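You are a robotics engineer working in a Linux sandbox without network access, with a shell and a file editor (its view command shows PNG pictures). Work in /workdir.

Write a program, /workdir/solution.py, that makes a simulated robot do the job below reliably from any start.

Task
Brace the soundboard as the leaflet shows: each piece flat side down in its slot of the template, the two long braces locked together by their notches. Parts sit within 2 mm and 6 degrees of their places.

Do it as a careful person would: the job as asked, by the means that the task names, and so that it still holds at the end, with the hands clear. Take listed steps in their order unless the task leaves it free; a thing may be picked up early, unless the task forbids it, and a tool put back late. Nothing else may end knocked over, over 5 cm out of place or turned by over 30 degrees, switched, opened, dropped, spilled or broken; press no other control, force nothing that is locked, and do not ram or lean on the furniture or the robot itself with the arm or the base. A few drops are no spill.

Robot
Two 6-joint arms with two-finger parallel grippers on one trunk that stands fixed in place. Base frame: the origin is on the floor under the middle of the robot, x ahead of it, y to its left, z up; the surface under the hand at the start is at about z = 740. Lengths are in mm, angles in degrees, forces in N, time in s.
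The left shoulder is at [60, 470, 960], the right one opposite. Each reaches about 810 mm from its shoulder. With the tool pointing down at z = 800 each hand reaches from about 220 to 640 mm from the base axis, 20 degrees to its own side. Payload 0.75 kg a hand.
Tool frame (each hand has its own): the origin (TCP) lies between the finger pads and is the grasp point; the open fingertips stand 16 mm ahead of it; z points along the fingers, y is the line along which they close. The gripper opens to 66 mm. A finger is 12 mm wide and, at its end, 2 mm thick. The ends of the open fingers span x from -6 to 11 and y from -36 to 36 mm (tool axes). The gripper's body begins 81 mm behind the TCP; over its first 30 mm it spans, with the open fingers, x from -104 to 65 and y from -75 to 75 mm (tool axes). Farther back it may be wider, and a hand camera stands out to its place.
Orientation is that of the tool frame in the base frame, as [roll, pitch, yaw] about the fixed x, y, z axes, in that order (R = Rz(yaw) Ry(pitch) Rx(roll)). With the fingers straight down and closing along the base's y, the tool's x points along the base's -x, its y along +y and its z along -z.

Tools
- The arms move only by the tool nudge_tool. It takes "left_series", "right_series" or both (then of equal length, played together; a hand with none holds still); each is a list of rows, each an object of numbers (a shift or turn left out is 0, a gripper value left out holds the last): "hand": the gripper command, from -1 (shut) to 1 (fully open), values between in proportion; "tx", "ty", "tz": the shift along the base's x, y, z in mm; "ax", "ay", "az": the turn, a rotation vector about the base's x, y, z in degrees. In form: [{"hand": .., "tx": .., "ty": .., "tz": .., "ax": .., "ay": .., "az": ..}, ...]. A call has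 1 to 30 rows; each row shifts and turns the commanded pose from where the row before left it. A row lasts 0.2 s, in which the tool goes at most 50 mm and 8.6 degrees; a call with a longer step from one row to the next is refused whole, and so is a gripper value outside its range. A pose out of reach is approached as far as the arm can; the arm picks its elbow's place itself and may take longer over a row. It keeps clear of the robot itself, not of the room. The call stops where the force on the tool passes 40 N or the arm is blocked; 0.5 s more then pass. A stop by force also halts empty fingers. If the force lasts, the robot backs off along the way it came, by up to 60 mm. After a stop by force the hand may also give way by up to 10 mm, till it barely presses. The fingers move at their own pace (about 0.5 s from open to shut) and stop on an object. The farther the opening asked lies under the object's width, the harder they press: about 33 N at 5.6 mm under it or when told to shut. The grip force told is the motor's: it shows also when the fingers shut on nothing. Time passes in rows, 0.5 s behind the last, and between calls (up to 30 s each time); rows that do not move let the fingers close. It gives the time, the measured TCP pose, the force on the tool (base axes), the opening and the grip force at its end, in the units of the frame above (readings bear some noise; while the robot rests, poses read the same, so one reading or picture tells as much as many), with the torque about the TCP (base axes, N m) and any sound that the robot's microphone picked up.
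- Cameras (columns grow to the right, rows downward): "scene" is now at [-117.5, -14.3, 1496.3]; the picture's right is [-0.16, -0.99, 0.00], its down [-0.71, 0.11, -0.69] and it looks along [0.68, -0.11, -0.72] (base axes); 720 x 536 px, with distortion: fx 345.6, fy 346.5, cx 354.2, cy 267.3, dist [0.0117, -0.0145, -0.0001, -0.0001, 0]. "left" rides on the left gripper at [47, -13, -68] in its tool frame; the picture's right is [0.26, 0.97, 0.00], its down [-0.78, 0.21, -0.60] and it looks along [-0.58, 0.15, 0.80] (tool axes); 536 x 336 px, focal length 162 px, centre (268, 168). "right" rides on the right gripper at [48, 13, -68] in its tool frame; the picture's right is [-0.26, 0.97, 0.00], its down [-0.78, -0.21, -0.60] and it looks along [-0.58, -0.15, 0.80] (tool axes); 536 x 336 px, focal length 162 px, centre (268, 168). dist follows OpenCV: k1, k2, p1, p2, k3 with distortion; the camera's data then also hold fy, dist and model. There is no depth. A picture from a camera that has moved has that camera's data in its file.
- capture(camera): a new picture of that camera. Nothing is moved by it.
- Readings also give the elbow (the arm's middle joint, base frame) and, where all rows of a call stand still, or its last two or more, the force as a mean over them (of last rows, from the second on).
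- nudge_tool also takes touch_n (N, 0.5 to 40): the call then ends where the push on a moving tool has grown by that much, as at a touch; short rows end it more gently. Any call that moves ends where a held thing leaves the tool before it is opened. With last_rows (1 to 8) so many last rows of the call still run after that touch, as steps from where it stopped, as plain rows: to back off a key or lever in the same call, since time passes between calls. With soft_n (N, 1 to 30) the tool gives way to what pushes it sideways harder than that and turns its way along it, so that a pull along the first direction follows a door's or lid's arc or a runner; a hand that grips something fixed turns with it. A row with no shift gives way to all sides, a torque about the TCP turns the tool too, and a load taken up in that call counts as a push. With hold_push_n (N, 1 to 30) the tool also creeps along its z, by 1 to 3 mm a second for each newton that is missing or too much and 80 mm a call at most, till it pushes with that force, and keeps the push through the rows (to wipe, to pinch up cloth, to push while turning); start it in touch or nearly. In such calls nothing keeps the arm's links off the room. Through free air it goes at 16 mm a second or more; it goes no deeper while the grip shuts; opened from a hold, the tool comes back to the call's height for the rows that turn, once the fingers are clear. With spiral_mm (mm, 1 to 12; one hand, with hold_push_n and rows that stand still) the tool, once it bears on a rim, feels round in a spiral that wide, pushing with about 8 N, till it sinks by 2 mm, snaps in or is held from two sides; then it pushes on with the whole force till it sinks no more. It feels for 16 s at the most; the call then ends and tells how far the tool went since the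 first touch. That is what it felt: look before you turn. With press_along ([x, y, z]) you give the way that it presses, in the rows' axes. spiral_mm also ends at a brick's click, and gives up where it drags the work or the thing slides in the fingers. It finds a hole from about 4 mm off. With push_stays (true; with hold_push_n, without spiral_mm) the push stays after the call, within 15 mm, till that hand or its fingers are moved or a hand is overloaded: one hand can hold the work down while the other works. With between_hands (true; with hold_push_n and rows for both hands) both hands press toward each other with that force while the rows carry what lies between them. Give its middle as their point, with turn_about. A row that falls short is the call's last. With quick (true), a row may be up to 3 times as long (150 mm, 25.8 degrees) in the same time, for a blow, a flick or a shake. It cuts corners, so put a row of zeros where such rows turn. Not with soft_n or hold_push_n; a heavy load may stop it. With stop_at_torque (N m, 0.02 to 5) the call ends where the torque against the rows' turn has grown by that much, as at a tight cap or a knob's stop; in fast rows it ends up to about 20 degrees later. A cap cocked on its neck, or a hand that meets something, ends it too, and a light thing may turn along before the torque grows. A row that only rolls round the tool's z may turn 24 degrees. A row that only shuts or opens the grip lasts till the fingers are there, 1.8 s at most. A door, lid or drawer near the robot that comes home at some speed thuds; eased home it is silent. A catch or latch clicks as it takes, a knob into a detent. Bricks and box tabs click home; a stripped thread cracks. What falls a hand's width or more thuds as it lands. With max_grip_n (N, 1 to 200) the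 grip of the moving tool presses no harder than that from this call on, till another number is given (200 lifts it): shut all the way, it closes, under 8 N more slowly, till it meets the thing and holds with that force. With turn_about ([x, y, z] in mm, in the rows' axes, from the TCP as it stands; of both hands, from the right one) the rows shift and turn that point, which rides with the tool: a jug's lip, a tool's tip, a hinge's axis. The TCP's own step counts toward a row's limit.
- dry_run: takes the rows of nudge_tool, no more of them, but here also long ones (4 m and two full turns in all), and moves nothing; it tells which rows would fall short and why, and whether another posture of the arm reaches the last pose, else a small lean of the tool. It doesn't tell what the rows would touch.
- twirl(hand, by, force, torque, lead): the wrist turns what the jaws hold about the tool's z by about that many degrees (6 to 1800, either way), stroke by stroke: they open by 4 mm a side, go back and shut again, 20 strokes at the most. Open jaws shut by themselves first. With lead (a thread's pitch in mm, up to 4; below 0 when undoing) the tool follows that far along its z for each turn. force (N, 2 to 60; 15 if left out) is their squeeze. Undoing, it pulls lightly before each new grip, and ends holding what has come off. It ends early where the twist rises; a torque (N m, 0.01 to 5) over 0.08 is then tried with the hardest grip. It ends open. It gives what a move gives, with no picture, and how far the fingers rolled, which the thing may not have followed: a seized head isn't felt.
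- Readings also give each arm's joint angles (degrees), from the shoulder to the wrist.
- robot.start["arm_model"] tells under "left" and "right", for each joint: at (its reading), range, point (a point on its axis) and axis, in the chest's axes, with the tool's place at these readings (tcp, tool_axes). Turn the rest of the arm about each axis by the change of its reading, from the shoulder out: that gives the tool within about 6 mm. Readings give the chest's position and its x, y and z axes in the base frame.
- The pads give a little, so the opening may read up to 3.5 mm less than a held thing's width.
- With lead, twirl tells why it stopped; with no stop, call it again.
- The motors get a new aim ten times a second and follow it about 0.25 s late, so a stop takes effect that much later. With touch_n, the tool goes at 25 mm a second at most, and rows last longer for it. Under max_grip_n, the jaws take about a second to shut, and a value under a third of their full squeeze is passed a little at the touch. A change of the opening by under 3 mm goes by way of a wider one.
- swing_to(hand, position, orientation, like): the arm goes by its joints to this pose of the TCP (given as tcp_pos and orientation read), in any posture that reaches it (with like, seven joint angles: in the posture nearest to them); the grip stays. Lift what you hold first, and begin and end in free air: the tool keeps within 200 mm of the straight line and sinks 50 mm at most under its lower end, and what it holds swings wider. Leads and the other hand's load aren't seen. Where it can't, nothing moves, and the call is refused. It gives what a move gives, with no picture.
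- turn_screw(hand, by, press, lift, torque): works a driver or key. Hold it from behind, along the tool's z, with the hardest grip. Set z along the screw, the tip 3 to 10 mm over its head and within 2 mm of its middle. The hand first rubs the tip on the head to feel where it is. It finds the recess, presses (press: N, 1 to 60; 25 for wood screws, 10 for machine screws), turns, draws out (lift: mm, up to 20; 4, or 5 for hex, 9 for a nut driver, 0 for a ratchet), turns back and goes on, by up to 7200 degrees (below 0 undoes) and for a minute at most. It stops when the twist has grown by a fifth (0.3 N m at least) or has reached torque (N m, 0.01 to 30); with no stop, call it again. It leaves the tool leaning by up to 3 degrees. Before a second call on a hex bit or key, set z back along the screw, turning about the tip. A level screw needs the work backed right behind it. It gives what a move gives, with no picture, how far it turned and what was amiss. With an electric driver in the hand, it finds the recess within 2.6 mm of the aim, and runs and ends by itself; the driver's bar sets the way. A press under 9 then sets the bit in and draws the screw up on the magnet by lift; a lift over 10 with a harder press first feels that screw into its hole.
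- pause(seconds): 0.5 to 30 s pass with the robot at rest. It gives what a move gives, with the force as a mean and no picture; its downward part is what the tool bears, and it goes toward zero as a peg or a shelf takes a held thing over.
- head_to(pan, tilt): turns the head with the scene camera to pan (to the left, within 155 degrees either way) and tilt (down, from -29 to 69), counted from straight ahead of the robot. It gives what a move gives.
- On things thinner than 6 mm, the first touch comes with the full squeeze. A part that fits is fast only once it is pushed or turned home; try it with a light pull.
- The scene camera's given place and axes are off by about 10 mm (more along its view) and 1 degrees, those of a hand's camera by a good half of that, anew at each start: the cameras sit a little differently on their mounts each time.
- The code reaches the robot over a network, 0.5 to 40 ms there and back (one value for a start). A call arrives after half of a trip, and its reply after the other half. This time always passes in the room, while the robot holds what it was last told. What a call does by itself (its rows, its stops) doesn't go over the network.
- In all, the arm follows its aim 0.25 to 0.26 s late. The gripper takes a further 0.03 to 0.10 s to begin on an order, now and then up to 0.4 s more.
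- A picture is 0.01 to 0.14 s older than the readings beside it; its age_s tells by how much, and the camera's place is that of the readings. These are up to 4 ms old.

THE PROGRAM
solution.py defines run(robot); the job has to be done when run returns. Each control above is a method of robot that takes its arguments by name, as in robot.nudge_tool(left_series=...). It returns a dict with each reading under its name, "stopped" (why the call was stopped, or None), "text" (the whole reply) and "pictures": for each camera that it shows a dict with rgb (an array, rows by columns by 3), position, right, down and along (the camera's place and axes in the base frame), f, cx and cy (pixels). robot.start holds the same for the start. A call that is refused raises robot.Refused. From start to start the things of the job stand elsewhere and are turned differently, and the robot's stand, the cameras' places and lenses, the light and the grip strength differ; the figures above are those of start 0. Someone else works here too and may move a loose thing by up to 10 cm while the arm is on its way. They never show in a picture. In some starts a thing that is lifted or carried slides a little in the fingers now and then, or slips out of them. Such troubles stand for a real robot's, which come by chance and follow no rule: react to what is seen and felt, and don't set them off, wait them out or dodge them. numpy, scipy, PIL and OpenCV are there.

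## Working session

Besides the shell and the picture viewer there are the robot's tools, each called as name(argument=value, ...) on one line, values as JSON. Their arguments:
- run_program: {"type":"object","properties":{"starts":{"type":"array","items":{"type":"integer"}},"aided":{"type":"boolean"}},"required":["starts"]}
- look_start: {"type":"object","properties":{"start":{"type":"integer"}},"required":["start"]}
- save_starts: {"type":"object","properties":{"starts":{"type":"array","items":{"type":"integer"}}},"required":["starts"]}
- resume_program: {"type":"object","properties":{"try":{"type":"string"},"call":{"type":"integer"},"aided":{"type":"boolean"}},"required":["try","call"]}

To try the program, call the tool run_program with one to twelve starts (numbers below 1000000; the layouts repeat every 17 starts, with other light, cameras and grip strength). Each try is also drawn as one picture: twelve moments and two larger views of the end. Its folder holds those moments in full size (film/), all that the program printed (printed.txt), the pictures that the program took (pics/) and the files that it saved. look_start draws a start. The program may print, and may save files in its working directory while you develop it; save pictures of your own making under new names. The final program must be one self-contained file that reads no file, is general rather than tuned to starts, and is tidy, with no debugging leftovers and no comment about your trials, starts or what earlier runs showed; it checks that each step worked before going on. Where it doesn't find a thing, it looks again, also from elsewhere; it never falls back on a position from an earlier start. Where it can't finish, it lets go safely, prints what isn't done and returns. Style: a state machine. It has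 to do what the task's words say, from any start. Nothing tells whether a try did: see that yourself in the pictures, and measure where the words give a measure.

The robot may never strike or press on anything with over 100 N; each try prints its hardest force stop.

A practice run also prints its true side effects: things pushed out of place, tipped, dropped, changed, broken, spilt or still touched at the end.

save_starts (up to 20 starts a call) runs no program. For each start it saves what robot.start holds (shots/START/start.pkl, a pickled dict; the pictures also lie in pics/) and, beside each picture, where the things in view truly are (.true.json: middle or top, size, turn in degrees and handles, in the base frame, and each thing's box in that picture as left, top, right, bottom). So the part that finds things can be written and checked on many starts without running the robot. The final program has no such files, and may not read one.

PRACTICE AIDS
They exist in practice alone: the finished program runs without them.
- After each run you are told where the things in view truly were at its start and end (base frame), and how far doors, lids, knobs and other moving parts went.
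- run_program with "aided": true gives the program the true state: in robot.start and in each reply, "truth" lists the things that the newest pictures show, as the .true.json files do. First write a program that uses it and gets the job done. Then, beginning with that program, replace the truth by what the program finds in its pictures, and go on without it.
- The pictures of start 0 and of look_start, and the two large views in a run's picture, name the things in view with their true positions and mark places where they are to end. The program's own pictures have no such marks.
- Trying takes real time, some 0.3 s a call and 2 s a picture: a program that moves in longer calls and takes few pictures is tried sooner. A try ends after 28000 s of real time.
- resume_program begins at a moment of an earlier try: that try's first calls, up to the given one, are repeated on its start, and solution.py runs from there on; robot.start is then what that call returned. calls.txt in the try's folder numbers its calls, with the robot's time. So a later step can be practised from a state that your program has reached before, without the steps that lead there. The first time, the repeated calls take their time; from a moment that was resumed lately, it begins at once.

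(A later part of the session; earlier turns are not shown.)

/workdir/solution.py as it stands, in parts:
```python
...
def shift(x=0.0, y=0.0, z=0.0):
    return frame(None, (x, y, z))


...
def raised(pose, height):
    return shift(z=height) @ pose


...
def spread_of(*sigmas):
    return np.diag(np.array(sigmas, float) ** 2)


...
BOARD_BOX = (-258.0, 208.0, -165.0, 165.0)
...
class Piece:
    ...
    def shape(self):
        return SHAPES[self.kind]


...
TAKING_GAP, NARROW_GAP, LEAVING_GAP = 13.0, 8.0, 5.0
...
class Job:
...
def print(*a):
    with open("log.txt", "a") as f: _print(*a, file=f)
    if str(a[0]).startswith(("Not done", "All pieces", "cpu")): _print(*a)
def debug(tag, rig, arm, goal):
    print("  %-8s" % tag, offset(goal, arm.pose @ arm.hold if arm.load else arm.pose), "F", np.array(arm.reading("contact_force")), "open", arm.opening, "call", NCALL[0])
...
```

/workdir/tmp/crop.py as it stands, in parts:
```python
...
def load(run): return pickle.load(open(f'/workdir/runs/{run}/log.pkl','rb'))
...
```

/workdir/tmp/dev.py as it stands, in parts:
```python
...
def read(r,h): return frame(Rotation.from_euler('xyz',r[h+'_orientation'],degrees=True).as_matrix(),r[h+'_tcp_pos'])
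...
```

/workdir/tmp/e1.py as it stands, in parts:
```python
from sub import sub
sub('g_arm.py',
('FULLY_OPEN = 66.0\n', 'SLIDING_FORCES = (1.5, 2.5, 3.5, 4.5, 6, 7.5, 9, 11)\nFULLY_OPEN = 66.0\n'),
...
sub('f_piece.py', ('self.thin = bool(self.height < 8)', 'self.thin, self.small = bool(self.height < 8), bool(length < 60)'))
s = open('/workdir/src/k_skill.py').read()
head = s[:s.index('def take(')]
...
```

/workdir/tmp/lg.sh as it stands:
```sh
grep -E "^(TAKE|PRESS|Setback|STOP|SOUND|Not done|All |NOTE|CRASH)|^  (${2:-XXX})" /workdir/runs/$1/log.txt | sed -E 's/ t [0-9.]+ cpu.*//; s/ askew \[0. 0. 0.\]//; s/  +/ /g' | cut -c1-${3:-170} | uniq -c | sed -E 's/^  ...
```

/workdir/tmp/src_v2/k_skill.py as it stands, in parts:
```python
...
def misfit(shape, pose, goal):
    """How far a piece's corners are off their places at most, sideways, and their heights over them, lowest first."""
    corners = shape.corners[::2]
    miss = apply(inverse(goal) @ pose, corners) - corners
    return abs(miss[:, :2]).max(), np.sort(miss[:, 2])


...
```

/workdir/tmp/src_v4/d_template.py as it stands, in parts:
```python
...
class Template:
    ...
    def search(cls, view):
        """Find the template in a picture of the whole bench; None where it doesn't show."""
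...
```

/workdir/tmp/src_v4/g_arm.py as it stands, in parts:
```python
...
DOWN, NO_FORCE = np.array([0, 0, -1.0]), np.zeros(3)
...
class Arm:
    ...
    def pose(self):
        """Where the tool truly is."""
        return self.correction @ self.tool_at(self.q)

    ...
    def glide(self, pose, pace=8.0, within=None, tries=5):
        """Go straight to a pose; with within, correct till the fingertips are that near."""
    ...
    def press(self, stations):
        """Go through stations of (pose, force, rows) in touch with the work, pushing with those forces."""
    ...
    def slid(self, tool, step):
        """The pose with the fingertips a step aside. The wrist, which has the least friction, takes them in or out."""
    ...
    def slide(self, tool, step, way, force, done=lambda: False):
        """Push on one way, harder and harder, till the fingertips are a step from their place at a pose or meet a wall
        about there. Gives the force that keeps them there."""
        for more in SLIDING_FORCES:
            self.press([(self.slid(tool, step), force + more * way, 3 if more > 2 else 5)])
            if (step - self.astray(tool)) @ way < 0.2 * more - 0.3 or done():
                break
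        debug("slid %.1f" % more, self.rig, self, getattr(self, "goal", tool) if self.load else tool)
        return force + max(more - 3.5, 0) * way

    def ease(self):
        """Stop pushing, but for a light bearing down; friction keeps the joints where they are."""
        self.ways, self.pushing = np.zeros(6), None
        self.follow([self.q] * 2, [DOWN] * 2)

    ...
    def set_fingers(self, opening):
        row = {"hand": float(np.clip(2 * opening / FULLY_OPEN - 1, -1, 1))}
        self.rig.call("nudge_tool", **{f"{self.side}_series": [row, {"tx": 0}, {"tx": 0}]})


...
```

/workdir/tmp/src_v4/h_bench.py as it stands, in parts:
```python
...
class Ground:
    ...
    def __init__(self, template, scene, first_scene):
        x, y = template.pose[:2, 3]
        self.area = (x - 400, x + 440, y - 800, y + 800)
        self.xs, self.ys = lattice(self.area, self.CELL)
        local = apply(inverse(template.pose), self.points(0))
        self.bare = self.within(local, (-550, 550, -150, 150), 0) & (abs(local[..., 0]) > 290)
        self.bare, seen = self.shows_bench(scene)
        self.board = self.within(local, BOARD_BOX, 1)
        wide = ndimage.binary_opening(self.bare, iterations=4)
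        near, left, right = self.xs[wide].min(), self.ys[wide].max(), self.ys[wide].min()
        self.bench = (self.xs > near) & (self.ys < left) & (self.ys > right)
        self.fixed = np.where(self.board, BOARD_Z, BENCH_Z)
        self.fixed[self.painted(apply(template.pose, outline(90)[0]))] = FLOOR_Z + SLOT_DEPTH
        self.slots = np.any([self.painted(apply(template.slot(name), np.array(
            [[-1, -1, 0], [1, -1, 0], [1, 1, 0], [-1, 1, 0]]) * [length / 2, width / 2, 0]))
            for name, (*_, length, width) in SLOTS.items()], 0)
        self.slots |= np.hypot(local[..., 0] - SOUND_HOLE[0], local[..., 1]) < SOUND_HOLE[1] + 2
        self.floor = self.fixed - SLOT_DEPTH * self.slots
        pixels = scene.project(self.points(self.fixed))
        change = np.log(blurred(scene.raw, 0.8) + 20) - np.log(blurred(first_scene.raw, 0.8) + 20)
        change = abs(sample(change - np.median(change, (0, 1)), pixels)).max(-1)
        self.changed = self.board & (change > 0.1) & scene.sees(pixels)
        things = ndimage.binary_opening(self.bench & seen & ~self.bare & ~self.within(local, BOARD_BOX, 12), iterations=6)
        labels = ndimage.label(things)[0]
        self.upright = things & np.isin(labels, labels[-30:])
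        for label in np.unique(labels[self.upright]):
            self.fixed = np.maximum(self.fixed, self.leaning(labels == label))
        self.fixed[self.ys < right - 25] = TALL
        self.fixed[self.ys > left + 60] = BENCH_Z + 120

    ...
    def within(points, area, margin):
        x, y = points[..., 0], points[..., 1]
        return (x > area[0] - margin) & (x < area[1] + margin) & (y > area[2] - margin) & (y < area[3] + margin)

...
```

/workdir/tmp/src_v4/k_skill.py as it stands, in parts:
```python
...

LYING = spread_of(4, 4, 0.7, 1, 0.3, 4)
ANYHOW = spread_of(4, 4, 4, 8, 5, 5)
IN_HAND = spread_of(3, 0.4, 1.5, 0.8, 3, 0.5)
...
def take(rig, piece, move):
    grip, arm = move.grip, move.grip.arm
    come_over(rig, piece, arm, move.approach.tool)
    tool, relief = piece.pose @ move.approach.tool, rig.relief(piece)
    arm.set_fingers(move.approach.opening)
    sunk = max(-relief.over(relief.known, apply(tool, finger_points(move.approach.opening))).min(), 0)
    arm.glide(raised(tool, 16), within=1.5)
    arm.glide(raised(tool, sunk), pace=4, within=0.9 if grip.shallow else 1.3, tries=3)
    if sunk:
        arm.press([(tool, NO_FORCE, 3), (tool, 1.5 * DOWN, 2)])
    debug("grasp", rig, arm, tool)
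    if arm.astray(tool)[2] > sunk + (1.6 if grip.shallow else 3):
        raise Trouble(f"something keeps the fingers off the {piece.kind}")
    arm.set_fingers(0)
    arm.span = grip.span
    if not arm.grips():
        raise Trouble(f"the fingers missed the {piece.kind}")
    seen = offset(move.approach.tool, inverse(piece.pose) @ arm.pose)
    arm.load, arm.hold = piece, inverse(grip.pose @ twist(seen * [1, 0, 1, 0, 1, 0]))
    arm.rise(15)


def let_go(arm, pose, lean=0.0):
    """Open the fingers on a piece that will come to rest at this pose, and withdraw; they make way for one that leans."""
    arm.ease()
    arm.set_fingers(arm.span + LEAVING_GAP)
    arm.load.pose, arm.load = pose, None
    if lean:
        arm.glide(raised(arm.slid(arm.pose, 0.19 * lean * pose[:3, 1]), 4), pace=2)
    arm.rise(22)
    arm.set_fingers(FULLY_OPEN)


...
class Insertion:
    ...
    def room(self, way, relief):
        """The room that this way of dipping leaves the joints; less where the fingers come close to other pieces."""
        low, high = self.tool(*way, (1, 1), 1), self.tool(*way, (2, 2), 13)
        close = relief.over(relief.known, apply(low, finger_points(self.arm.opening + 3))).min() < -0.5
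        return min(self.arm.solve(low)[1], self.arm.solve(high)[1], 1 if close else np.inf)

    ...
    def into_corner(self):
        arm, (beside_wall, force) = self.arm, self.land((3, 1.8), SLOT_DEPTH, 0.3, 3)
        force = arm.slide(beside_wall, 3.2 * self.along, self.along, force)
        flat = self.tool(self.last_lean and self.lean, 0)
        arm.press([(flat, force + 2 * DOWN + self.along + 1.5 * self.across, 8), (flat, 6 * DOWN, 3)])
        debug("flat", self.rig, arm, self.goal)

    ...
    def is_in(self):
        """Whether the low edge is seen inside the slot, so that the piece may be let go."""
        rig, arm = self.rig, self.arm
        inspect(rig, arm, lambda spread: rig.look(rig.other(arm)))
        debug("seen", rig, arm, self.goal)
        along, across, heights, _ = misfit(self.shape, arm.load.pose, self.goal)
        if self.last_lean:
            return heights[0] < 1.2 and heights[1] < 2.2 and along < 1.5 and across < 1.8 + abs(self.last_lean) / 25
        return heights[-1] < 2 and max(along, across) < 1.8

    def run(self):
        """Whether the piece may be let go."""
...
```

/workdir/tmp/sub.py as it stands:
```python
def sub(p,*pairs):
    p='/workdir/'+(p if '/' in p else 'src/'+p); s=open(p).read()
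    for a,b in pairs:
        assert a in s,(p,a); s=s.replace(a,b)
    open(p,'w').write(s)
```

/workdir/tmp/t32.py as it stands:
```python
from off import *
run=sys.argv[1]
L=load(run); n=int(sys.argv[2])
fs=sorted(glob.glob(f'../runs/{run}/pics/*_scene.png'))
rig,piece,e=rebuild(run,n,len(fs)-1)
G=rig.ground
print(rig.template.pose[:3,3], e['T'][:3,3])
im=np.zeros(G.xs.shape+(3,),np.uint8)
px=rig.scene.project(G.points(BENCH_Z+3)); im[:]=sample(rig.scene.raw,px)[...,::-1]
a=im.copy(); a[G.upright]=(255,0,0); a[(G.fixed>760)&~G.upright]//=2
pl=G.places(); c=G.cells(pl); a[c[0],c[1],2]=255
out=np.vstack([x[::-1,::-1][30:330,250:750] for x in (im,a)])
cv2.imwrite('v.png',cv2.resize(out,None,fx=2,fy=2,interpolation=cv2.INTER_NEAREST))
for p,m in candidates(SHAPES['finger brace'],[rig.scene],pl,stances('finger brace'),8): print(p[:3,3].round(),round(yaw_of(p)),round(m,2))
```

View /workdir/tmp/v.png

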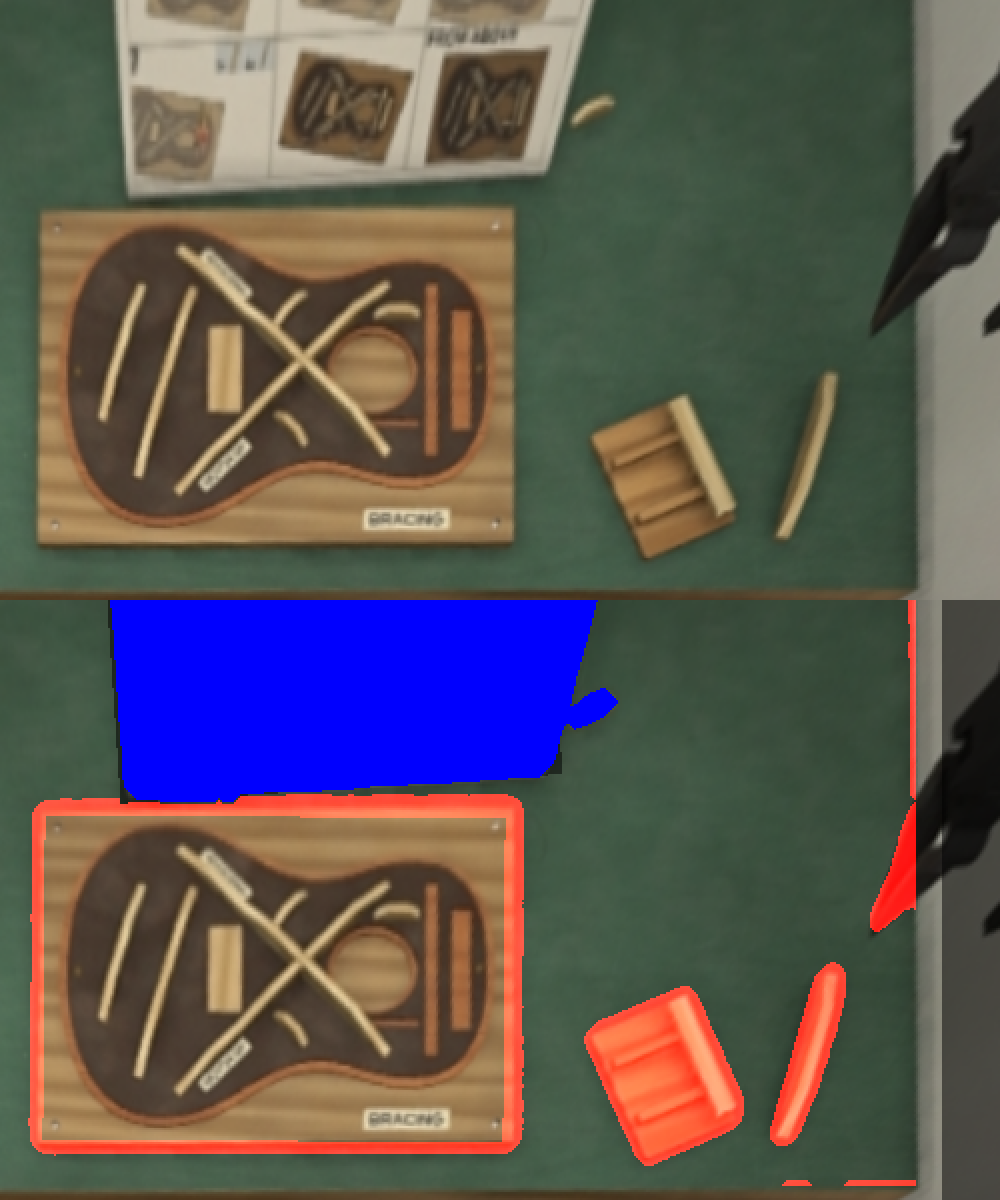

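```bash
cd /workdir && for r in runs/018_start*; do echo -n "$(basename $r): "; bash tmp/lg.sh $(basename $r) | grep -A3 "far lower" | grep -v "near \|upper" | sed -E 's/TAKE finger brace \[[^]]*\] yaw [-0-9]+ tilt//; s/-> far lower finger brace//; s/Setback: the finger brace//' | head -4| tr '\n' '|' | cut -c1-200; echo; done; echo; bash tmp/lg.sh 018_start44 | cut -c1-150 | head -24
```

```text
018_start36:  0 right along 0 heading 180 pitch 10 open 20  lean -13.5 call 339| isn't where it should be| isn't where it should be|

018_start39:  0 right along 0 heading 180 pitch 10 open 20  lean -13.5 call 304|

018_start40:  0 left along -8 heading 0 pitch 41 open 20  lean 0.0 call 369|

018_start41:  0 right along 0 heading 180 pitch 10 open 20  lean 0.0 call 280|

018_start43: 
018_start44:  0 right along 0 heading 180 pitch 10 open 20  lean -13.5 call 316|      2  didn't go in|

018_start45:  0 right along 0 heading 180 pitch 10 open 20  lean -17.0 call 328| didn't go in|

018_start46:  0 left along 0 heading 0 pitch 41 open 20  lean 0.0 call 428| didn't go in|

018_start47:  0 right along 0 heading 0 pitch 0 open 20  lean 13.5 call 303|

018_start48:  0 right along 0 heading 180 pitch 10 open 20  lean -29.0 call 276| didn't go in|

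018_start49:  0 right along 0 heading 180 pitch 10 open 20  lean -29.0 call 423|      4  didn't go in| 0 right along 0 heading 180 pitch 0 open 20  lean 29.0 call 564| isn't seated|

018_start50:  0 right along 0 heading 180 pitch 0 open 20  lean -13.5 call 281|


Setback: the bridge plate isn't where it should be
TAKE bridge plate [ 391.7 -361.1 751.7] yaw 145 tilt 47 right along 0 heading 180 pitch 20 open 45 askew [-20. 0. 7.] -> [395. -22. 758.] lean 0 call 
Setback: the fingers missed the bridge plate
TAKE bridge plate [ 397.7 -354.1 740.1] yaw 147 tilt 0 right along -20 heading 180 pitch 10 open 45 -> bridge plate lean 0 call 87
TAKE notched long brace [474.1 188. 740.4] yaw 2 tilt 0 left along -20 heading 0 pitch 28 open 21 -> notched long brace lean 0 call 130
TAKE lapped long brace [510. 244.5 740.3] yaw 2 tilt 0 left along -20 heading 0 pitch 0 open 21 -> [295. 18. 740.] lean 0 call 170
TAKE lapped long brace [296.5 17.2 740. ] yaw -90 tilt 0 right along 0 heading 180 pitch 10 open 21 -> lapped long brace lean 0 call 192
TAKE long tone bar [448.8 282.7 740.4] yaw 179 tilt 0 left along 0 heading 180 pitch 10 open 21 -> long tone bar lean 0 call 231
TAKE short tone bar [509.7 360.2 740. ] yaw 25 tilt 0 left along 0 heading 0 pitch 10 open 21 -> short tone bar lean 0 call 270
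TAKE finger brace [ 524.9 -373.3 739.8] yaw 133 tilt 0 right along 0 heading 180 pitch 10 open 20 -> far lower finger brace lean -13.5 call 316
TAKE finger brace [ 599.1 -524.7 739.8] yaw 49 tilt 0 right along 0 heading 0 pitch 10 open 20 -> near lower finger brace lean 0.0 call 357
      2 Setback: the finger brace didn't go in
TAKE finger brace [ 638.2 -365.4 739.9] yaw 31 tilt 0 right along 0 heading 0 pitch 20 open 20 -> far upper finger brace lean 0.0 call 431
      2 Setback: the finger brace isn't where it should be
TAKE finger brace [ 529.6 -434.6 740.1] yaw 145 tilt 0 right along 0 heading 180 pitch 0 open 20 -> near upper finger brace lean 0.0 call 618
Setback: the flat neck brace isn't where it should be
TAKE flat neck brace [ 372.8 -497.6 753.8] yaw 177 tilt 0 right along 10 heading 180 pitch 0 open 31 -> flat neck brace lean 0 call 668
TAKE thick cross bar [ 546. -593.2 740. ] yaw 175 tilt 1 right along 0 heading 180 pitch 0 open 24 -> thick cross bar lean 0 call 704
All pieces are in their slots.
```

```bash
cd /workdir && cat src/b_kin.py src/e_solid.py | grep -v "^$" | head -130
```

```text
# ----------------------------------------------------------------------------
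# The arms' kinematics
# ----------------------------------------------------------------------------
SIDE = {"left": -1, "right": 1}
UPPER_ARM, ELBOW_OFFSET, FOREARM, HAND = 300.0, 60.0, 300.0, 200.0
JOINT_MIN = np.array([-175, -104, 2, -175, -105, -175.0])
JOINT_MAX = np.array([175, 70, 178, 175, 126, 175.0])
POINTING_DOWN = turn("y", 180)
def shoulder(side):
    return np.array([60.0, -470.0 * SIDE[side], 960.0])
def links(side, q):
    """The frames at the shoulder, the elbow, the wrist and the TCP."""
    sign = SIDE[side]
    upper = frame(None, shoulder(side)) @ turn("z", sign * q[0]) @ turn("y", q[1])
    elbow = upper @ shift(ELBOW_OFFSET, 0, UPPER_ARM) @ turn("y", q[2] - 90)
    wrist = elbow @ shift(FOREARM) @ turn("x", sign * q[3]) @ turn("y", q[4])
    return upper, elbow, wrist, wrist @ turn("x", sign * q[5]) @ shift(HAND) @ turn("y", 90)
def forward(side, q):
    return links(side, q)[3]
def joints_for(side, pose):
    """The joint angles that give this pose of the TCP, or None beyond the arm's length."""
    sign = SIDE[side]
    wrist = pose[:3, 3] - HAND * pose[:3, 2] - shoulder(side)
    upper, bend = np.hypot(UPPER_ARM, ELBOW_OFFSET), np.arctan2(ELBOW_OFFSET, UPPER_ARM)
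    cosine = (wrist @ wrist - upper ** 2 - FOREARM ** 2) / (2 * upper * FOREARM)
    if abs(cosine) >= 1:
        return None
    fold = np.arccos(cosine)
    lean = (np.arctan2(np.hypot(wrist[0], wrist[1]), wrist[2])
            - np.arctan2(FOREARM * np.sin(fold), upper + FOREARM * cosine))
    q = np.array([np.arctan2(wrist[1], wrist[0]), lean - bend, fold + bend]) / DEG
    rest = (turn("z", q[0]) @ turn("y", q[1] + q[2] - 90)).T[:3, :3] @ (pose @ turn("y", -90))[:3, :3]
    hand = np.array([np.arctan2(rest[1, 0], -rest[2, 0]), np.arccos(np.clip(rest[0, 0], -1, 1)),
                     np.arctan2(rest[0, 1], rest[0, 2])]) / DEG
    return np.r_[q, hand] * [sign, 1, 1, sign, 1, sign]
# ----------------------------------------------------------------------------
# The shape of a hand and its arm, in convex parts
# ----------------------------------------------------------------------------
MOUNT = {"left": twist([47.7, -12.6, -68, -31.13, -23.97, 72.44]),
         "right": twist([47.5, 12.6, -67, -25.67, -33.37, 100.8])}
FINGERTIP = np.array([3.0, 0.0, 17.1])
PAD_GAP, TIP_HALF_WIDTH = 0.33, 4.9
# Cuts through a finger: z, least x, greatest x, thickness
FINGER_END = ((17.1, -1.95, 7.9, 1.9), (2.1, -4.4, 11.2, 7.6))
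FINGER = (FINGER_END[0], (-34, -12, 17.5, 27), (-45, -18, 27, 29), (-81, -22, 24, 24))
def box(low, high):
    return np.array([[x, y, z] for x in (low[0], high[0]) for y in (low[1], high[1]) for z in (low[2], high[2])], float)
def finger_part(cuts, opening, sign):
    return np.array([[x, sign * (opening / 2 + PAD_GAP + y), z]
                     for z, x0, x1, thickness in cuts for x in (x0, x1) for y in (0, thickness)])
def finger_parts(opening):
    return [finger_part(cuts, opening, sign) for cuts in zip(FINGER, FINGER[1:]) for sign in (1, -1)]
def body_parts(side):
    """The fingers' rail, the bracket across it, the wrist and the camera."""
    return [box((-34, -77, -115), (34, 77, -81)), box((-106, -27, -150), (34, 27, -81)),
            box((-45, -45, -230), (45, 45, -135)), apply(MOUNT[side], box((-21, -21, -25), (21, 21, 0)))]
def arm_parts(side, q):
    _, elbow, wrist, _ = links(side, q)
    return [apply(elbow, box((-45, -40, -45), (FOREARM + 20, 40, 45))),
            apply(elbow @ turn("y", 90 - q[2]), box((-ELBOW_OFFSET - 40, -55, -UPPER_ARM), (0, 55, 20)))]
def filled(corners, counts):
    """A lattice of points through a part with eight corners."""
    points = corners.reshape(2, 2, 2, 3)
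    for axis, count in enumerate(counts):
        points = np.linspace(points.take(0, axis), points.take(1, axis), count, axis=axis)
    return points.reshape(-1, 3)
@lru_cache(maxsize=200)
def finger_points(opening):
    return np.vstack([filled(finger_part(FINGER_END, opening, sign), (6, 5, 2)) for sign in (1, -1)]
                     + [filled(part, (6, 4, 3)) for part in finger_parts(opening)[:4]])
@lru_cache(maxsize=2)
def body_points(side):
    return np.vstack([filled(*part) for part in zip(body_parts(side), ((6, 13, 2), (12, 5, 2), (4, 4, 3), (3, 7, 2)))])
def shadow(view, parts):
    """The pixels that these parts, given in the base frame, may cover."""
    mask = np.zeros(view.hidden.shape, np.uint8)
    for corners in parts:
        local = apply(inverse(view.pose), filled(corners, (6, 6, 6)))
        local = local[local[:, 2] > 3]
        if len(local) > 2:
            cv2.fillConvexPoly(mask, cv2.convexHull(np.int32(view.lens(local) * 8 - 4)), 1, shift=3)
    return cv2.dilate(mask, np.ones((5, 5))).astype(np.float32)
def fingertip_edges(view, opening, reach):
    """Points of the fingertips' outline, where a view posed in the tool's frame shows them, and the normals."""
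    found = []
    for sign in (1, -1):
        corners = finger_part(FINGER_END, opening, sign)
        pixels = view.project(corners)
        hull = ConvexHull(pixels).vertices
        for a, b in zip(hull, np.roll(hull, -1)):
            length = norm(pixels[b] - pixels[a])
            if min(a, b) > 3 or a ^ b not in (1, 2, 4) or length < 5:
                continue
            points = corners[a] + np.linspace(0.2, 0.8, int(length / 2))[:, None] * (corners[b] - corners[a])
            normal = (pixels[b] - pixels[a])[::-1] * [1, -1] / length
            places = np.arange(-reach - 1, reach + 1.01, 0.25)
            green = sample(view.rgb[..., 1], view.project(points)[:, None] + places[:, None] * normal)
            place, height = strongest_step(green[:, 4:] - green[:, :-4], places[2:-2], reach)
            found += [(p, view.project(p) + d * normal, normal) for p, d in zip(points[height > 8], place[height > 8])]
    return [np.array(column) for column in zip(*found)] if len(found) > 15 else None
def behind_box(low, high, eye, points):
    """Whether a box lies between the eye and each point, all in the box's frame."""
    rays = points - eye
    cuts = (np.array([low, high])[:, None] - eye) / np.where(abs(rays) < 1e-9, 1e-9, rays)
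    return np.maximum(cuts.min(0).max(1), 0) < np.minimum(cuts.max(0).min(1), 1)
```

```bash
cd /workdir && cat tmp/seg.py; python tmp/seg.py 018 "finger" "hover|landed|slid|flat|seen" 44 45 46 48 | cut -c1-260
```

```text
import sys,re,glob
# seg.py RUNPREFIX kindregex tagsregex [starts..]: insertion segments
pre,kind,tags=sys.argv[1:4]
for f in sorted(glob.glob(f'/workdir/runs/{pre}_start*/log.txt')):
    s=f.split('start')[1].split('/')[0]
    if sys.argv[4:] and s not in sys.argv[4:]: continue
    on=False; line=''
    for l in open(f):
        if l.startswith('TAKE'):
            if line: print(line); line=''
            on=bool(re.search(kind,l[:30])) and '-> [' not in l
            if on:
                m=re.search(r'(left|right) along (\S+) heading (\S+) pitch (\S+).*lean (\S+)',l); line=f'{s} {l[5:12]} {m[1][0]} a{m[2]} p{m[4]} l{m[5]}'
        elif on:
            m=re.match(r'  (\w+)( [\d.]+)? *\[([^\]]*)\]',l)
            if m and re.fullmatch(tags,m[1]):
                v=[float(x) for x in m[3].split()]
                line+=f' |{m[1][:2]}{m[2] or ""} {v[0]:.1f},{v[1]:.1f},{v[2]:.1f}'
            elif l.startswith('Setback'): line+=' XX\n      '
    if line: print(line)
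44 finger  r a0 p10 l-13.5 |ho 2.2,-1.9,8.6 |la 2.4,-1.5,2.5 |sl 6.0 2.3,-0.2,2.6 |sl 3.5 -0.2,-0.9,2.3 |fl -0.4,-1.1,0.4 |se -0.8,-0.7,0.7
44 finger  r a0 p10 l0.0 |ho -2.7,1.6,8.4 |la -3.0,0.8,3.7 |sl 3.5 -2.4,-0.2,2.8 |sl 3.5 1.5,0.4,2.6 |fl 1.6,0.1,0.4 |se -0.9,0.6,1.7 XX
       |ho -3.2,-1.3,8.1 |la -0.7,-0.6,4.1 |sl 2.5 -0.8,1.1,2.5 |sl 7.5 -0.2,0.9,2.4 |fl 0.0,0.6,1.7 |se -0.4,0.8,2.1 XX
       |ho -2.3,1.5,7.6 |la -3.6,1.7,2.5 |sl 4.5 -3.4,0.1,2.2 |sl 2.5 1.5,0.3,1.2 |fl 1.2,-0.3,-0.2 |se 0.1,-0.1,0.9
44 finger  r a0 p20 l0.0 |ho -2.2,-1.5,8.2 |la -3.1,-1.8,2.6 |sl 3.5 -3.2,0.3,0.5 |sl 11.0 -1.3,-0.5,-0.3 |fl -0.7,0.2,-1.4 |se 1.0,0.1,-0.5 XX
       XX
      
44 finger  r a0 p0 l0.0 |ho 2.9,1.3,8.2 |la 3.1,0.8,1.7 |sl 2.5 3.1,-0.4,2.0 |sl 2.5 -0.9,-0.3,1.7 |fl -0.8,-0.4,-0.7 |se -1.0,-0.2,0.0 XX
      
45 finger  r a0 p10 l-17.0 |ho 3.1,-2.1,9.0 |la 2.8,-1.3,1.1 |sl 3.5 2.9,0.1,0.7 |sl 6.0 -0.8,0.1,0.3 |fl -1.3,-0.7,-1.1 |se -1.5,-0.3,0.0 XX
       |ho -2.2,-1.6,8.1 |la -2.6,-0.2,-0.3 |sl 3.5 -2.5,0.3,-0.3 |sl 11.0 -1.1,-0.1,-0.6 |fl 2.2,-1.2,-2.4 |se -0.3,-1.1,-2.2
45 finger  r a0 p20 l0.0 |ho -2.9,1.0,7.9 |la -1.7,1.2,3.4 |sl 2.5 -1.2,-0.5,3.2 |sl 1.5 1.0,-0.2,1.9 |fl 0.3,-0.7,0.2 |se -0.5,0.0,-0.3
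45 finger  r a0 p20 l0.0 |ho -2.5,-1.6,8.2 |la -3.0,-0.2,1.2 |sl 3.5 -3.6,0.3,0.8 |sl 7.5 -0.6,-0.5,-0.5 |fl -0.2,0.1,-1.8 |se 1.5,0.1,-1.1
45 finger  r a0 p35 l0.0 |ho -2.2,1.5,8.3 |la -3.3,-0.2,1.5 |sl 1.5 -3.3,-0.9,1.0 |sl 7.5 -0.3,-0.8,0.3 |fl 0.3,-0.6,-1.4 |se 2.2,-0.3,-2.0 XX
       |ho -3.1,-2.0,7.7 |la -3.5,-1.2,1.3 |sl 7.5 -3.7,-0.3,1.4 |sl 9.0 -0.1,-0.8,1.7 |fl 0.1,-0.6,-2.8 |se 3.1,-0.2,-2.4 XX
       |ho 2.3,2.0,7.7 |la 2.7,0.9,1.4 |sl 6.0 2.9,0.1,1.3 |sl 7.5 -0.5,0.4,0.4 |fl -1.0,0.2,-1.2 |se -1.2,-0.3,-0.2
46 finger  l a0 p41 l0.0 |ho 2.8,2.0,7.7 |la 2.9,0.9,1.8 |sl 6.0 3.4,0.1,1.5 |sl 7.5 0.2,0.3,1.1 |fl -0.9,-0.1,-0.9 |se -1.3,0.1,-0.4
46 finger  r a0 p20 l0.0 |ho -2.9,1.9,8.0 |la -0.8,0.4,1.7 |sl 2.5 -0.8,-0.3,1.9 |sl 1.5 0.8,-0.2,1.6 |fl 0.7,-0.1,-0.8 |se 0.3,-0.1,-0.1
46 finger  r a0 p28 l-13.5 |ho -2.9,-2.2,8.9 |la -2.3,-2.1,2.3 |sl 4.5 -2.5,-0.0,2.2 |sl 2.5 1.0,-0.6,2.4 |fl 2.5,-0.6,2.0 |se 2.5,1.7,3.1 XX
       |ho 2.3,-1.8,8.9 |la 3.2,-1.8,3.7 |sl 3.5 3.3,0.5,1.8 |sl 7.5 0.2,0.8,1.5 |fl 0.9,0.1,0.1 |se -1.0,-0.6,0.5
46 finger  r a0 p35 l0.0 |ho 2.9,-1.5,8.3 |la 2.7,-0.3,0.9 |sl 1.5 2.1,0.9,1.0 |sl 2.5 -0.5,0.9,0.4 |fl -0.8,0.8,-1.4 |se -0.7,-0.2,-0.6
48 finger  r a0 p10 l-29.0 |ho 2.6,-1.8,9.1 |la 2.3,-0.3,1.4 |sl 2.5 2.4,0.2,1.4 |sl 4.5 -1.6,-0.2,1.2 |fl -2.5,-0.0,0.6 |se -1.9,-0.7,0.9 XX
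       |ho -2.4,-2.4,8.9 |la -3.1,-2.5,1.9 |sl 3.5 -3.3,0.2,1.2 |sl 11.0 -1.5,0.1,0.8 |fl -0.2,-0.7,0.6 |se 0.1,-1.2,1.1
48 finger  r a0 p20 l0.0 |ho -2.7,1.1,7.6 |la -3.2,0.2,2.0 |sl 4.5 -2.3,-0.1,1.8 |sl 2.5 0.9,-0.1,1.2 |fl -0.8,-0.8,-0.8 |se -0.2,-0.1,-0.1
48 finger  r a0 p10 l-13.5 |ho -2.8,-1.9,8.8 |la -4.0,-3.1,2.4 |sl 11.0 -5.2,-0.6,2.0 |sl 11.0 -1.1,-1.5,0.8 |fl 0.2,-1.5,0.3 |se 1.1,-0.4,0.5
48 finger  r a0 p28 l0.0 |ho -2.6,1.2,8.6 |la -4.1,2.1,3.4 |sl 3.5 -3.3,-0.4,2.1 |sl 4.5 0.7,0.8,1.1 |fl 1.1,-0.0,-0.1 |se 1.4,0.3,-0.5
```

```bash
cd /workdir && for f in runs/01[78]_start*/log.txt; do awk -v n=$(echo $f | sed -E 's/runs.(...)_start([0-9]+).*/\1:\2/') '/^PRESS/{if(p)print n, p, "=>", c; p=$0; c=""} /CHECK/{if(p)c=$0} /^TAKE|^Setback/{if(p){print n, p, "=>", c, ($1=="TAKE"?"OK":"XX")}; p=""} END{if(p)print n,p,"=>",c}' $f; done | sed -E 's/  +/ /g; s/CHECK.*share [0-9.]+ [0-9]//; s/call [0-9]+//; s/PRESS //' | cut -c1-170; echo; for f in runs/017_start*; do python tmp/seg.py 017 "finger" "flat|seen" $(echo $f | sed 's/.*start//') | tr -d '\n' | sed -E 's/ +/ /g' | cut -c1-330; echo; done
```

```text
017:11 finger brace right [-8.8 0. 11. ] [-1.59 0.09 1.18 0.29 4.02 -0.94]  =>  [-1.47 -0.4 1.35 -0.03 3.95 -0.01] XX
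017:11 finger brace right [-8.8 0. 11. ] [-1.47 -0.4 1.35 -0.03 3.95 -0.01]  =>  [-2. -0.05 1.35 0.2 4.14 1.36] XX
017:11 finger brace right [-8.8 0. 11. ] [-2. -0.05 1.35 0.2 4.14 1.36]  =>  [-1.93 -0.25 1.33 -0.15 3.9 1.47] XX
018:36 bridge plate right [0.07 0. 4.4 ] [-1.34 -2.11 2.75 -0.09 -0.01 -0.43]  =>  [-0.36 -3.56 1.49 -5.58 -0.16 -1.17] XX
018:36 bridge plate right [2.71 0. 4.4 ] [-0.36 -3.56 1.49 -5.58 -0.16 -1.17]  =>  [-0.5 -5.32 1.61 -5.96 -0.1 -0.06] XX
018:40 lapped long brace right [26. 0. 16.] [-1.1 -0.49 1.52 -0.69 0.7 -0.05]  =>  [ 0.71 -0.06 -0.27 0.37 0.04 0.13] OK
018:43 lapped long brace right [26. 0. 16.] [ 1.07 -0.58 3.08 -1.06 -1.25 -0.07]  =>  [ 1.31 -0.14 2.07 -0.96 -0.84 0.12] XX
018:43 lapped long brace right [26. 0. 16.] [ 1.31 -0.14 2.07 -0.96 -0.84 0.12]  =>  [ 1.26 -0.15 1.39 -0.41 -0.61 0.09] XX
018:43 lapped long brace right [26. 0. 16.] [ 0.57 -0.12 1.49 -0.18 -0.73 -0.05]  =>  [ 0.83 -0.15 1.55 -0.58 -0.65 0.21] XX
018:43 lapped long brace right [26. 0. 16.] [ 0.83 -0.15 1.55 -0.58 -0.65 0.21]  =>  [ 0.91 -0.37 1.56 -0.46 -0.63 0.16] XX
018:43 lapped long brace right [26. 0. 16.] [-1.07 -1.26 4.42 -0.57 -0.69 0.13]  =>  [ 0.23 -0.34 3.81 0.14 -1.62 0.09] XX
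018:43 lapped long brace right [26. 0. 16.] [ 0.23 -0.34 3.81 0.14 -1.62 0.09]  =>  [ 0.73 -0.51 4.09 -0.77 1.79 0.09] XX
018:43 lapped long brace right [26. 0. 16.] [ 0.89 -1.02 3.36 -0.63 -1.44 -0.12]  =>  [ 1.2 0.1 2.47 -0.76 -1.04 0.11] XX
018:43 lapped long brace right [26. 0. 16.] [ 1.2 0.1 2.47 -0.76 -1.04 0.11]  =>  [ 1.18 -0.29 1.52 -0.05 -0.59 0.01] XX
018:43 lapped long brace right [26. 0. 16.] [-0.62 -0.48 1.77 -0.05 -0.86 0.1 ]  =>  [ 0.82 -0.28 2.12 -0.8 0.99 0.14] XX
018:43 lapped long brace right [26. 0. 16.] [ 0.82 -0.28 2.12 -0.8 0.99 0.14]  =>  [ 0.82 -0.32 1.53 -0.24 -0.65 0.15] XX
018:48 flat neck brace right [2.44 0. 6. ] [-3.47 -1.93 2.63 -0.06 -0.1 -0.67]  =>  [-2.56 -1.58 2.76 -8.61 1.17 -0.36] XX
018:48 flat neck brace right [-24. 0. 6.] [-2.56 -1.58 2.76 -8.61 1.17 -0.36]  =>  [-1.93 -1.46 2.56 -0.31 0.01 -0.47] XX
018:49 finger brace right [ 2.73 0. 11. ] [ -0.67 -0.53 1.18 -23.34 -0.72 -0.54]  => XX
018:49 finger brace right [-2.35 0. 11. ] [ -0.4 -1.41 1.97 -33.43 0.27 1.54]  =>  [ -0.22 -2.32 2.32 -10.99 0.04 -1.01] XX
018:49 finger brace right [ 0.2 0. 11. ] [ -0.22 -2.32 2.32 -10.99 0.04 -1.01]  => XX

11 finger r a0 p10 l-17.0 |se 4.1,-0.3,1.6 XX |se -2.0,0.1,1.9 XX |se 2.2,0.0,1.5 XX |se -1.4,0.1,2.0 XX XX XX XX 11 finger r a0 p28 l-17.0 XX 11 finger r a0 p20 l-17.0 XX XX 11 finger r a0 p20 l17.0 |se -1.0,1.4,8.8 XX |se -0.3,1.8,8.7 XX |se 0.1,4.2,6.0 XX 

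12 finger l a0 p41 l0.0 |fl 1.3,-18.7,2.2 |se 0.9,-18.6,2.7 XX |fl -1.2,-0.5,-0.3 |se -0.7,-0.7,0.512 finger r a0 p10 l-13.5 |se -2.4,-0.0,1.7 XX |se -1.2,-0.0,2.1

14 finger r a0 p10 l-29.0 |se 1.4,0.2,3.7 XX |se -1.2,-0.4,2.2 XX 14 finger r a0 p10 l29.0 |se -1.0,1.7,10.5 XX |se -0.3,3.3,9.8 XX |se -1.6,3.5,9.9 XX |se 1.5,4.2,9.2 XX 14 finger r a0 p0 l29.0 |se 3.5,3.2,9.3 XX |se -0.6,2.6,9.1 XX |se 1.2,2.4,8.8 XX |se 1.0,2.6,8.8 XX 14 finger r a0 p-12 l29.0 |se 0.9,2.3,9.4 XX |se 0.1,2.2,9

15 finger r a8 p10 l-26.0 |se -18.6,5.9,8.0 XX XX XX XX 15 finger r a-8 p10 l-29.0 |se 0.1,-0.4,2.1 XX 15 finger r a-8 p20 l-29.0 XX XX XX 15 finger r a-8 p10 l26.0 |se 0.1,-0.8,8.0 XX |se -0.9,1.8,9.9 XX |se 1.0,-4.8,3.9 XX |se -1.4,-4.9,5.5 XX 15 finger r a8 p10 l-26.0 |se -2.9,2.8,5.7 XX 

2 finger r a0 p10 l-13.5 |se 2.8,0.2,2.2 XX |se 0.9,-0.2,1.9 XX 2 finger r a0 p0 l0.0 |fl -0.9,-0.1,-0.9 |se -0.7,-0.2,-0.3

6 finger l a-8 p41 l0.0 |fl 0.9,-0.1,-0.1 |se 0.7,-0.1,-0.26 finger r a0 p20 l13.5 |se 1.7,0.2,1.6 XX |se -2.8,0.2,1.7 XX |se -1.5,-2.1,2.5 XX |se -2.4,0.3,1.6 XX 6 finger r a0 p10 l13.5 |se 1.5,0.1,1.7 XX |se 0.5,-0.1,1.8

7 finger r a0 p10 l0.0 |fl 1.8,-0.5,-0.0 |se 1.9,0.3,0.9 XX |fl 1.2,-0.1,-0.4 |se 0.4,0.1,-1.17 finger r a0 p0 l0.0 |fl -0.6,-0.0,-0.7 |se -1.3,-0.2,-0.8

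9 finger r a0 p10 l-13.5 |se 3.6,0.2,1.3 XX |se -0.8,-0.2,0.79 finger r a0 p0 l0.0 |fl -1.5,-0.6,-2.0 |se -0.8,0.3,0.0
```

```bash
cd /workdir && for s in 39 41 44 46 50; do grep -B1 "isn't where" runs/018_start$s/log.txt | grep -E "fit" | sed -E "s/  +/ /g; s/ sd \[[^]]*\]//; s/^/$s/" | cut -c1-150; done; cd tmp; python - <<'E'
import cv2, numpy as np, re
ims=[]
for s in (39,41,44,46,50):
    L=open(f'../runs/018_start{s}/log.txt').read().split('\n')
    for i,l in enumerate(L):
        if "isn't where" in l:
            m=re.search(r'fit(\d+)',L[i-1])
            if m:
                im=cv2.imread(f'../runs/018_start{s}/fit{m[1]}.jpg')[:,-660:]; cv2.putText(im,f'{s}:{m[1]}',(500,40),0,1,(0,0,255),2); ims.append(cv2.resize(im,(440,280)))
while len(ims)%3: ims.append(ims[0]*0)
cv2.imwrite('v.png',np.vstack([np.hstack(ims[i:i+3]) for i in range(0,len(ims),3)]))
E
```

```text
39 fit045 finger brace [0. 0. 0. 0. 0. 0.] hits [0] [58] share 0.00 strain 0 [0]
41 fit034 short tone bar [0. 0. 0. 0. 0. 0.] hits [0] [150] share 0.00 strain 0 [0]
44 fit004 bridge plate [-1.2 4.03 -7.86 11.17 -4.85 -0.23] hits [41, 51, 59] [100, 116, 92] share 0.49 strain 17 [0, 0, 1]
44 fit080 finger brace [-0.85 -0.18 0.02 0.16 0.01 -0.11] hits [24] [58] share 0.41 strain 1 [1]
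44 fit090 finger brace [-5.16 -6.55 0.29 0.06 0. 1.07] hits [6] [24] share 0.25 strain 5 [0]
44 fit128 flat neck brace [-8.35 -2.16 -7.34 6.49 -0.36 0.36] hits [67, 69, 37] [138, 138, 138] share 0.42 strain 13 [0, 0, 0]
46 fit004 bridge plate [-0.71 14.58 -0.87 31.24 1. -0.51] hits [103, 104, 103] [116, 116, 116] share 0.89 strain 36 [1, 1, 1]
46 fit029 bridge plate [ 3.32 6.13 -4.86 36.06 -2.67 4.9 ] hits [115, 2, 0] [116, 116, 116] share 0.34 strain 26 [1, 1, 1]
50 fit026 long tone bar [ 7.31 0.41 -0.31 -0.4 0.03 2.53] hits [97] [194] share 0.50 strain 5 [0]
```

View /workdir/tmp/v.png

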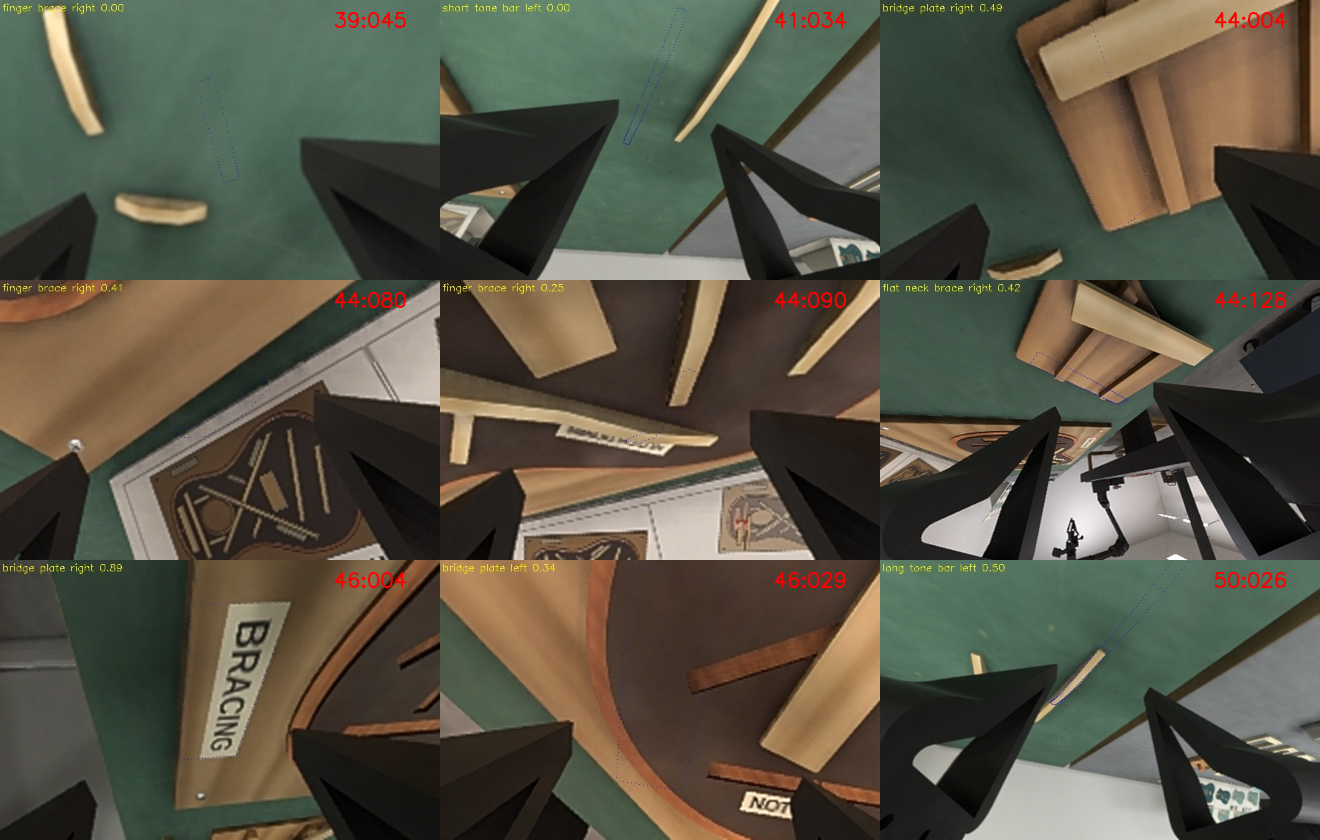

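```bash
cd /workdir/tmp && cat sub.py && python - <<'E'
from sub import sub
sub('h_bench.py',
("""        things = ndimage.binary_opening(self.bench & seen & ~self.bare & ~self.within(local, BOARD_BOX, 12), iterations=6)
        labels = ndimage.label(things)[0]
        self.upright = things & np.isin(labels, labels[-30:])
""","""        things = self.bench & seen & ~self.bare & ~self.within(local, BOARD_BOX, 12)
        bulky = ndimage.binary_dilation(ndimage.binary_opening(things, np.ones((21, 21))), iterations=2) & things
        labels = ndimage.label(bulky)[0]
        self.upright = bulky & np.isin(labels, labels[-30:])
"""))
sub('g_arm.py',
("        return force + max(more - 3.5, 0) * way\n","        return force + np.clip(more - 3.5, 0, 4) * way\n"))
sub('k_skill.py',
('''    """Open the fingers on a piece that will come to rest at this pose, and withdraw; they make way for one that leans."""
    arm.ease()
    arm.set_fingers(arm.span + LEAVING_GAP)
    arm.load.pose, arm.load = pose, None
    if lean:
        arm.glide(raised(arm.slid(arm.pose, 0.19 * lean * pose[:3, 1]), 4), pace=2)
''','''    """Open the fingers on a piece that will come to rest at this pose, and withdraw; they leave one that leans more room."""
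    arm.ease()
    debug("eased", arm.rig, arm, pose)
    arm.set_fingers(arm.span + LEAVING_GAP + abs(lean) * WIDER[0])
    debug("opened", arm.rig, arm, pose)
    arm.load.pose, arm.load = pose, None
    if lean:
        arm.glide(arm.pose @ shift(z=-12), pace=2)
'''),
('''        arm.press([(flat, force + 2 * DOWN + self.along + 1.5 * self.across, 8), (flat, 6 * DOWN, 3)])
''','''        if self.last_lean:
            arm.press([(flat, force + 2 * DOWN, 8), (flat, 4 * DOWN + (force @ self.across + 1) * self.across, 3)])
        else:
            arm.press([(flat, force + 2 * DOWN + self.along + 1.5 * self.across, 8), (flat, 6 * DOWN, 3)])
'''),
('''            return heights[0] < 1.2 and heights[1] < 2.2 and along < 1.5 and across < 1.8 + abs(self.last_lean) / 25
        return heights[-1] < 2 and max(along, across) < 1.8
''','''            return heights[0] < 1.4 and heights[1] < 2.2 and along < 2.2 and across < 1.8 + abs(self.last_lean) / 25
        return heights[-1] < 2 and across < 1.8 and along < 3.5
'''),
('''    arm.set_fingers(0)
    arm.glide(raised(tool, 5), pace=4, within=1)
''','''    if abs(misfit(piece.shape, piece.pose, goal)[3]) > 5 and not piece.shape.thin:
        step -= (1 - DRAG[0]) * (step @ goal[:3, 1]) * goal[:3, 1] + (step @ goal[:3, 0]) * goal[:3, 0]
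    arm.set_fingers(0)
    arm.glide(raised(tool, 5), pace=4, within=1)
'''),
("LYING = spread_of(4, 4, 0.7, 1, 0.3, 4)\n","WIDER, DRAG = [0.25], [0.5]\nLYING = spread_of(4, 4, 0.7, 1, 0.3, 4)\n"))
E
python t32.py 018_start36 85 | head -4
cat > /workdir/tmp/exp6.py <<'E'

LAST_LEANS = (26, 29, 32)
_run = run
def run(robot):
    r = np.random.default_rng(int(robot.start["pictures"]["scene"]["rgb"].sum()))
    WIDER[0] = r.choice([0, .25]); DRAG[0] = r.choice([0, .5])
    print("NOTE wider", WIDER, "drag", DRAG)
    _run(robot)
Job.review = Job.finish
MOST_EFFORT = 7
E
bash only.sh '["far lower finger brace","far upper finger brace"]' && cat exp6.py >> ../solution.py && cd .. && python -c "import solution"
```

```text
def sub(p,*pairs):
    p='/workdir/'+(p if '/' in p else 'src/'+p); s=open(p).read()
    for a,b in pairs:
        assert a in s,(p,a); s=s.replace(a,b)
    open(p,'w').write(s)
[ 479.99 -119.17  755.  ] [ 482.55 -120.4   755.  ]
[ 746. -412.  740.] 112 0.71
[ 341. -608.  740.] 163 0.69
[ 462. -644.  740.] 166 0.64
```

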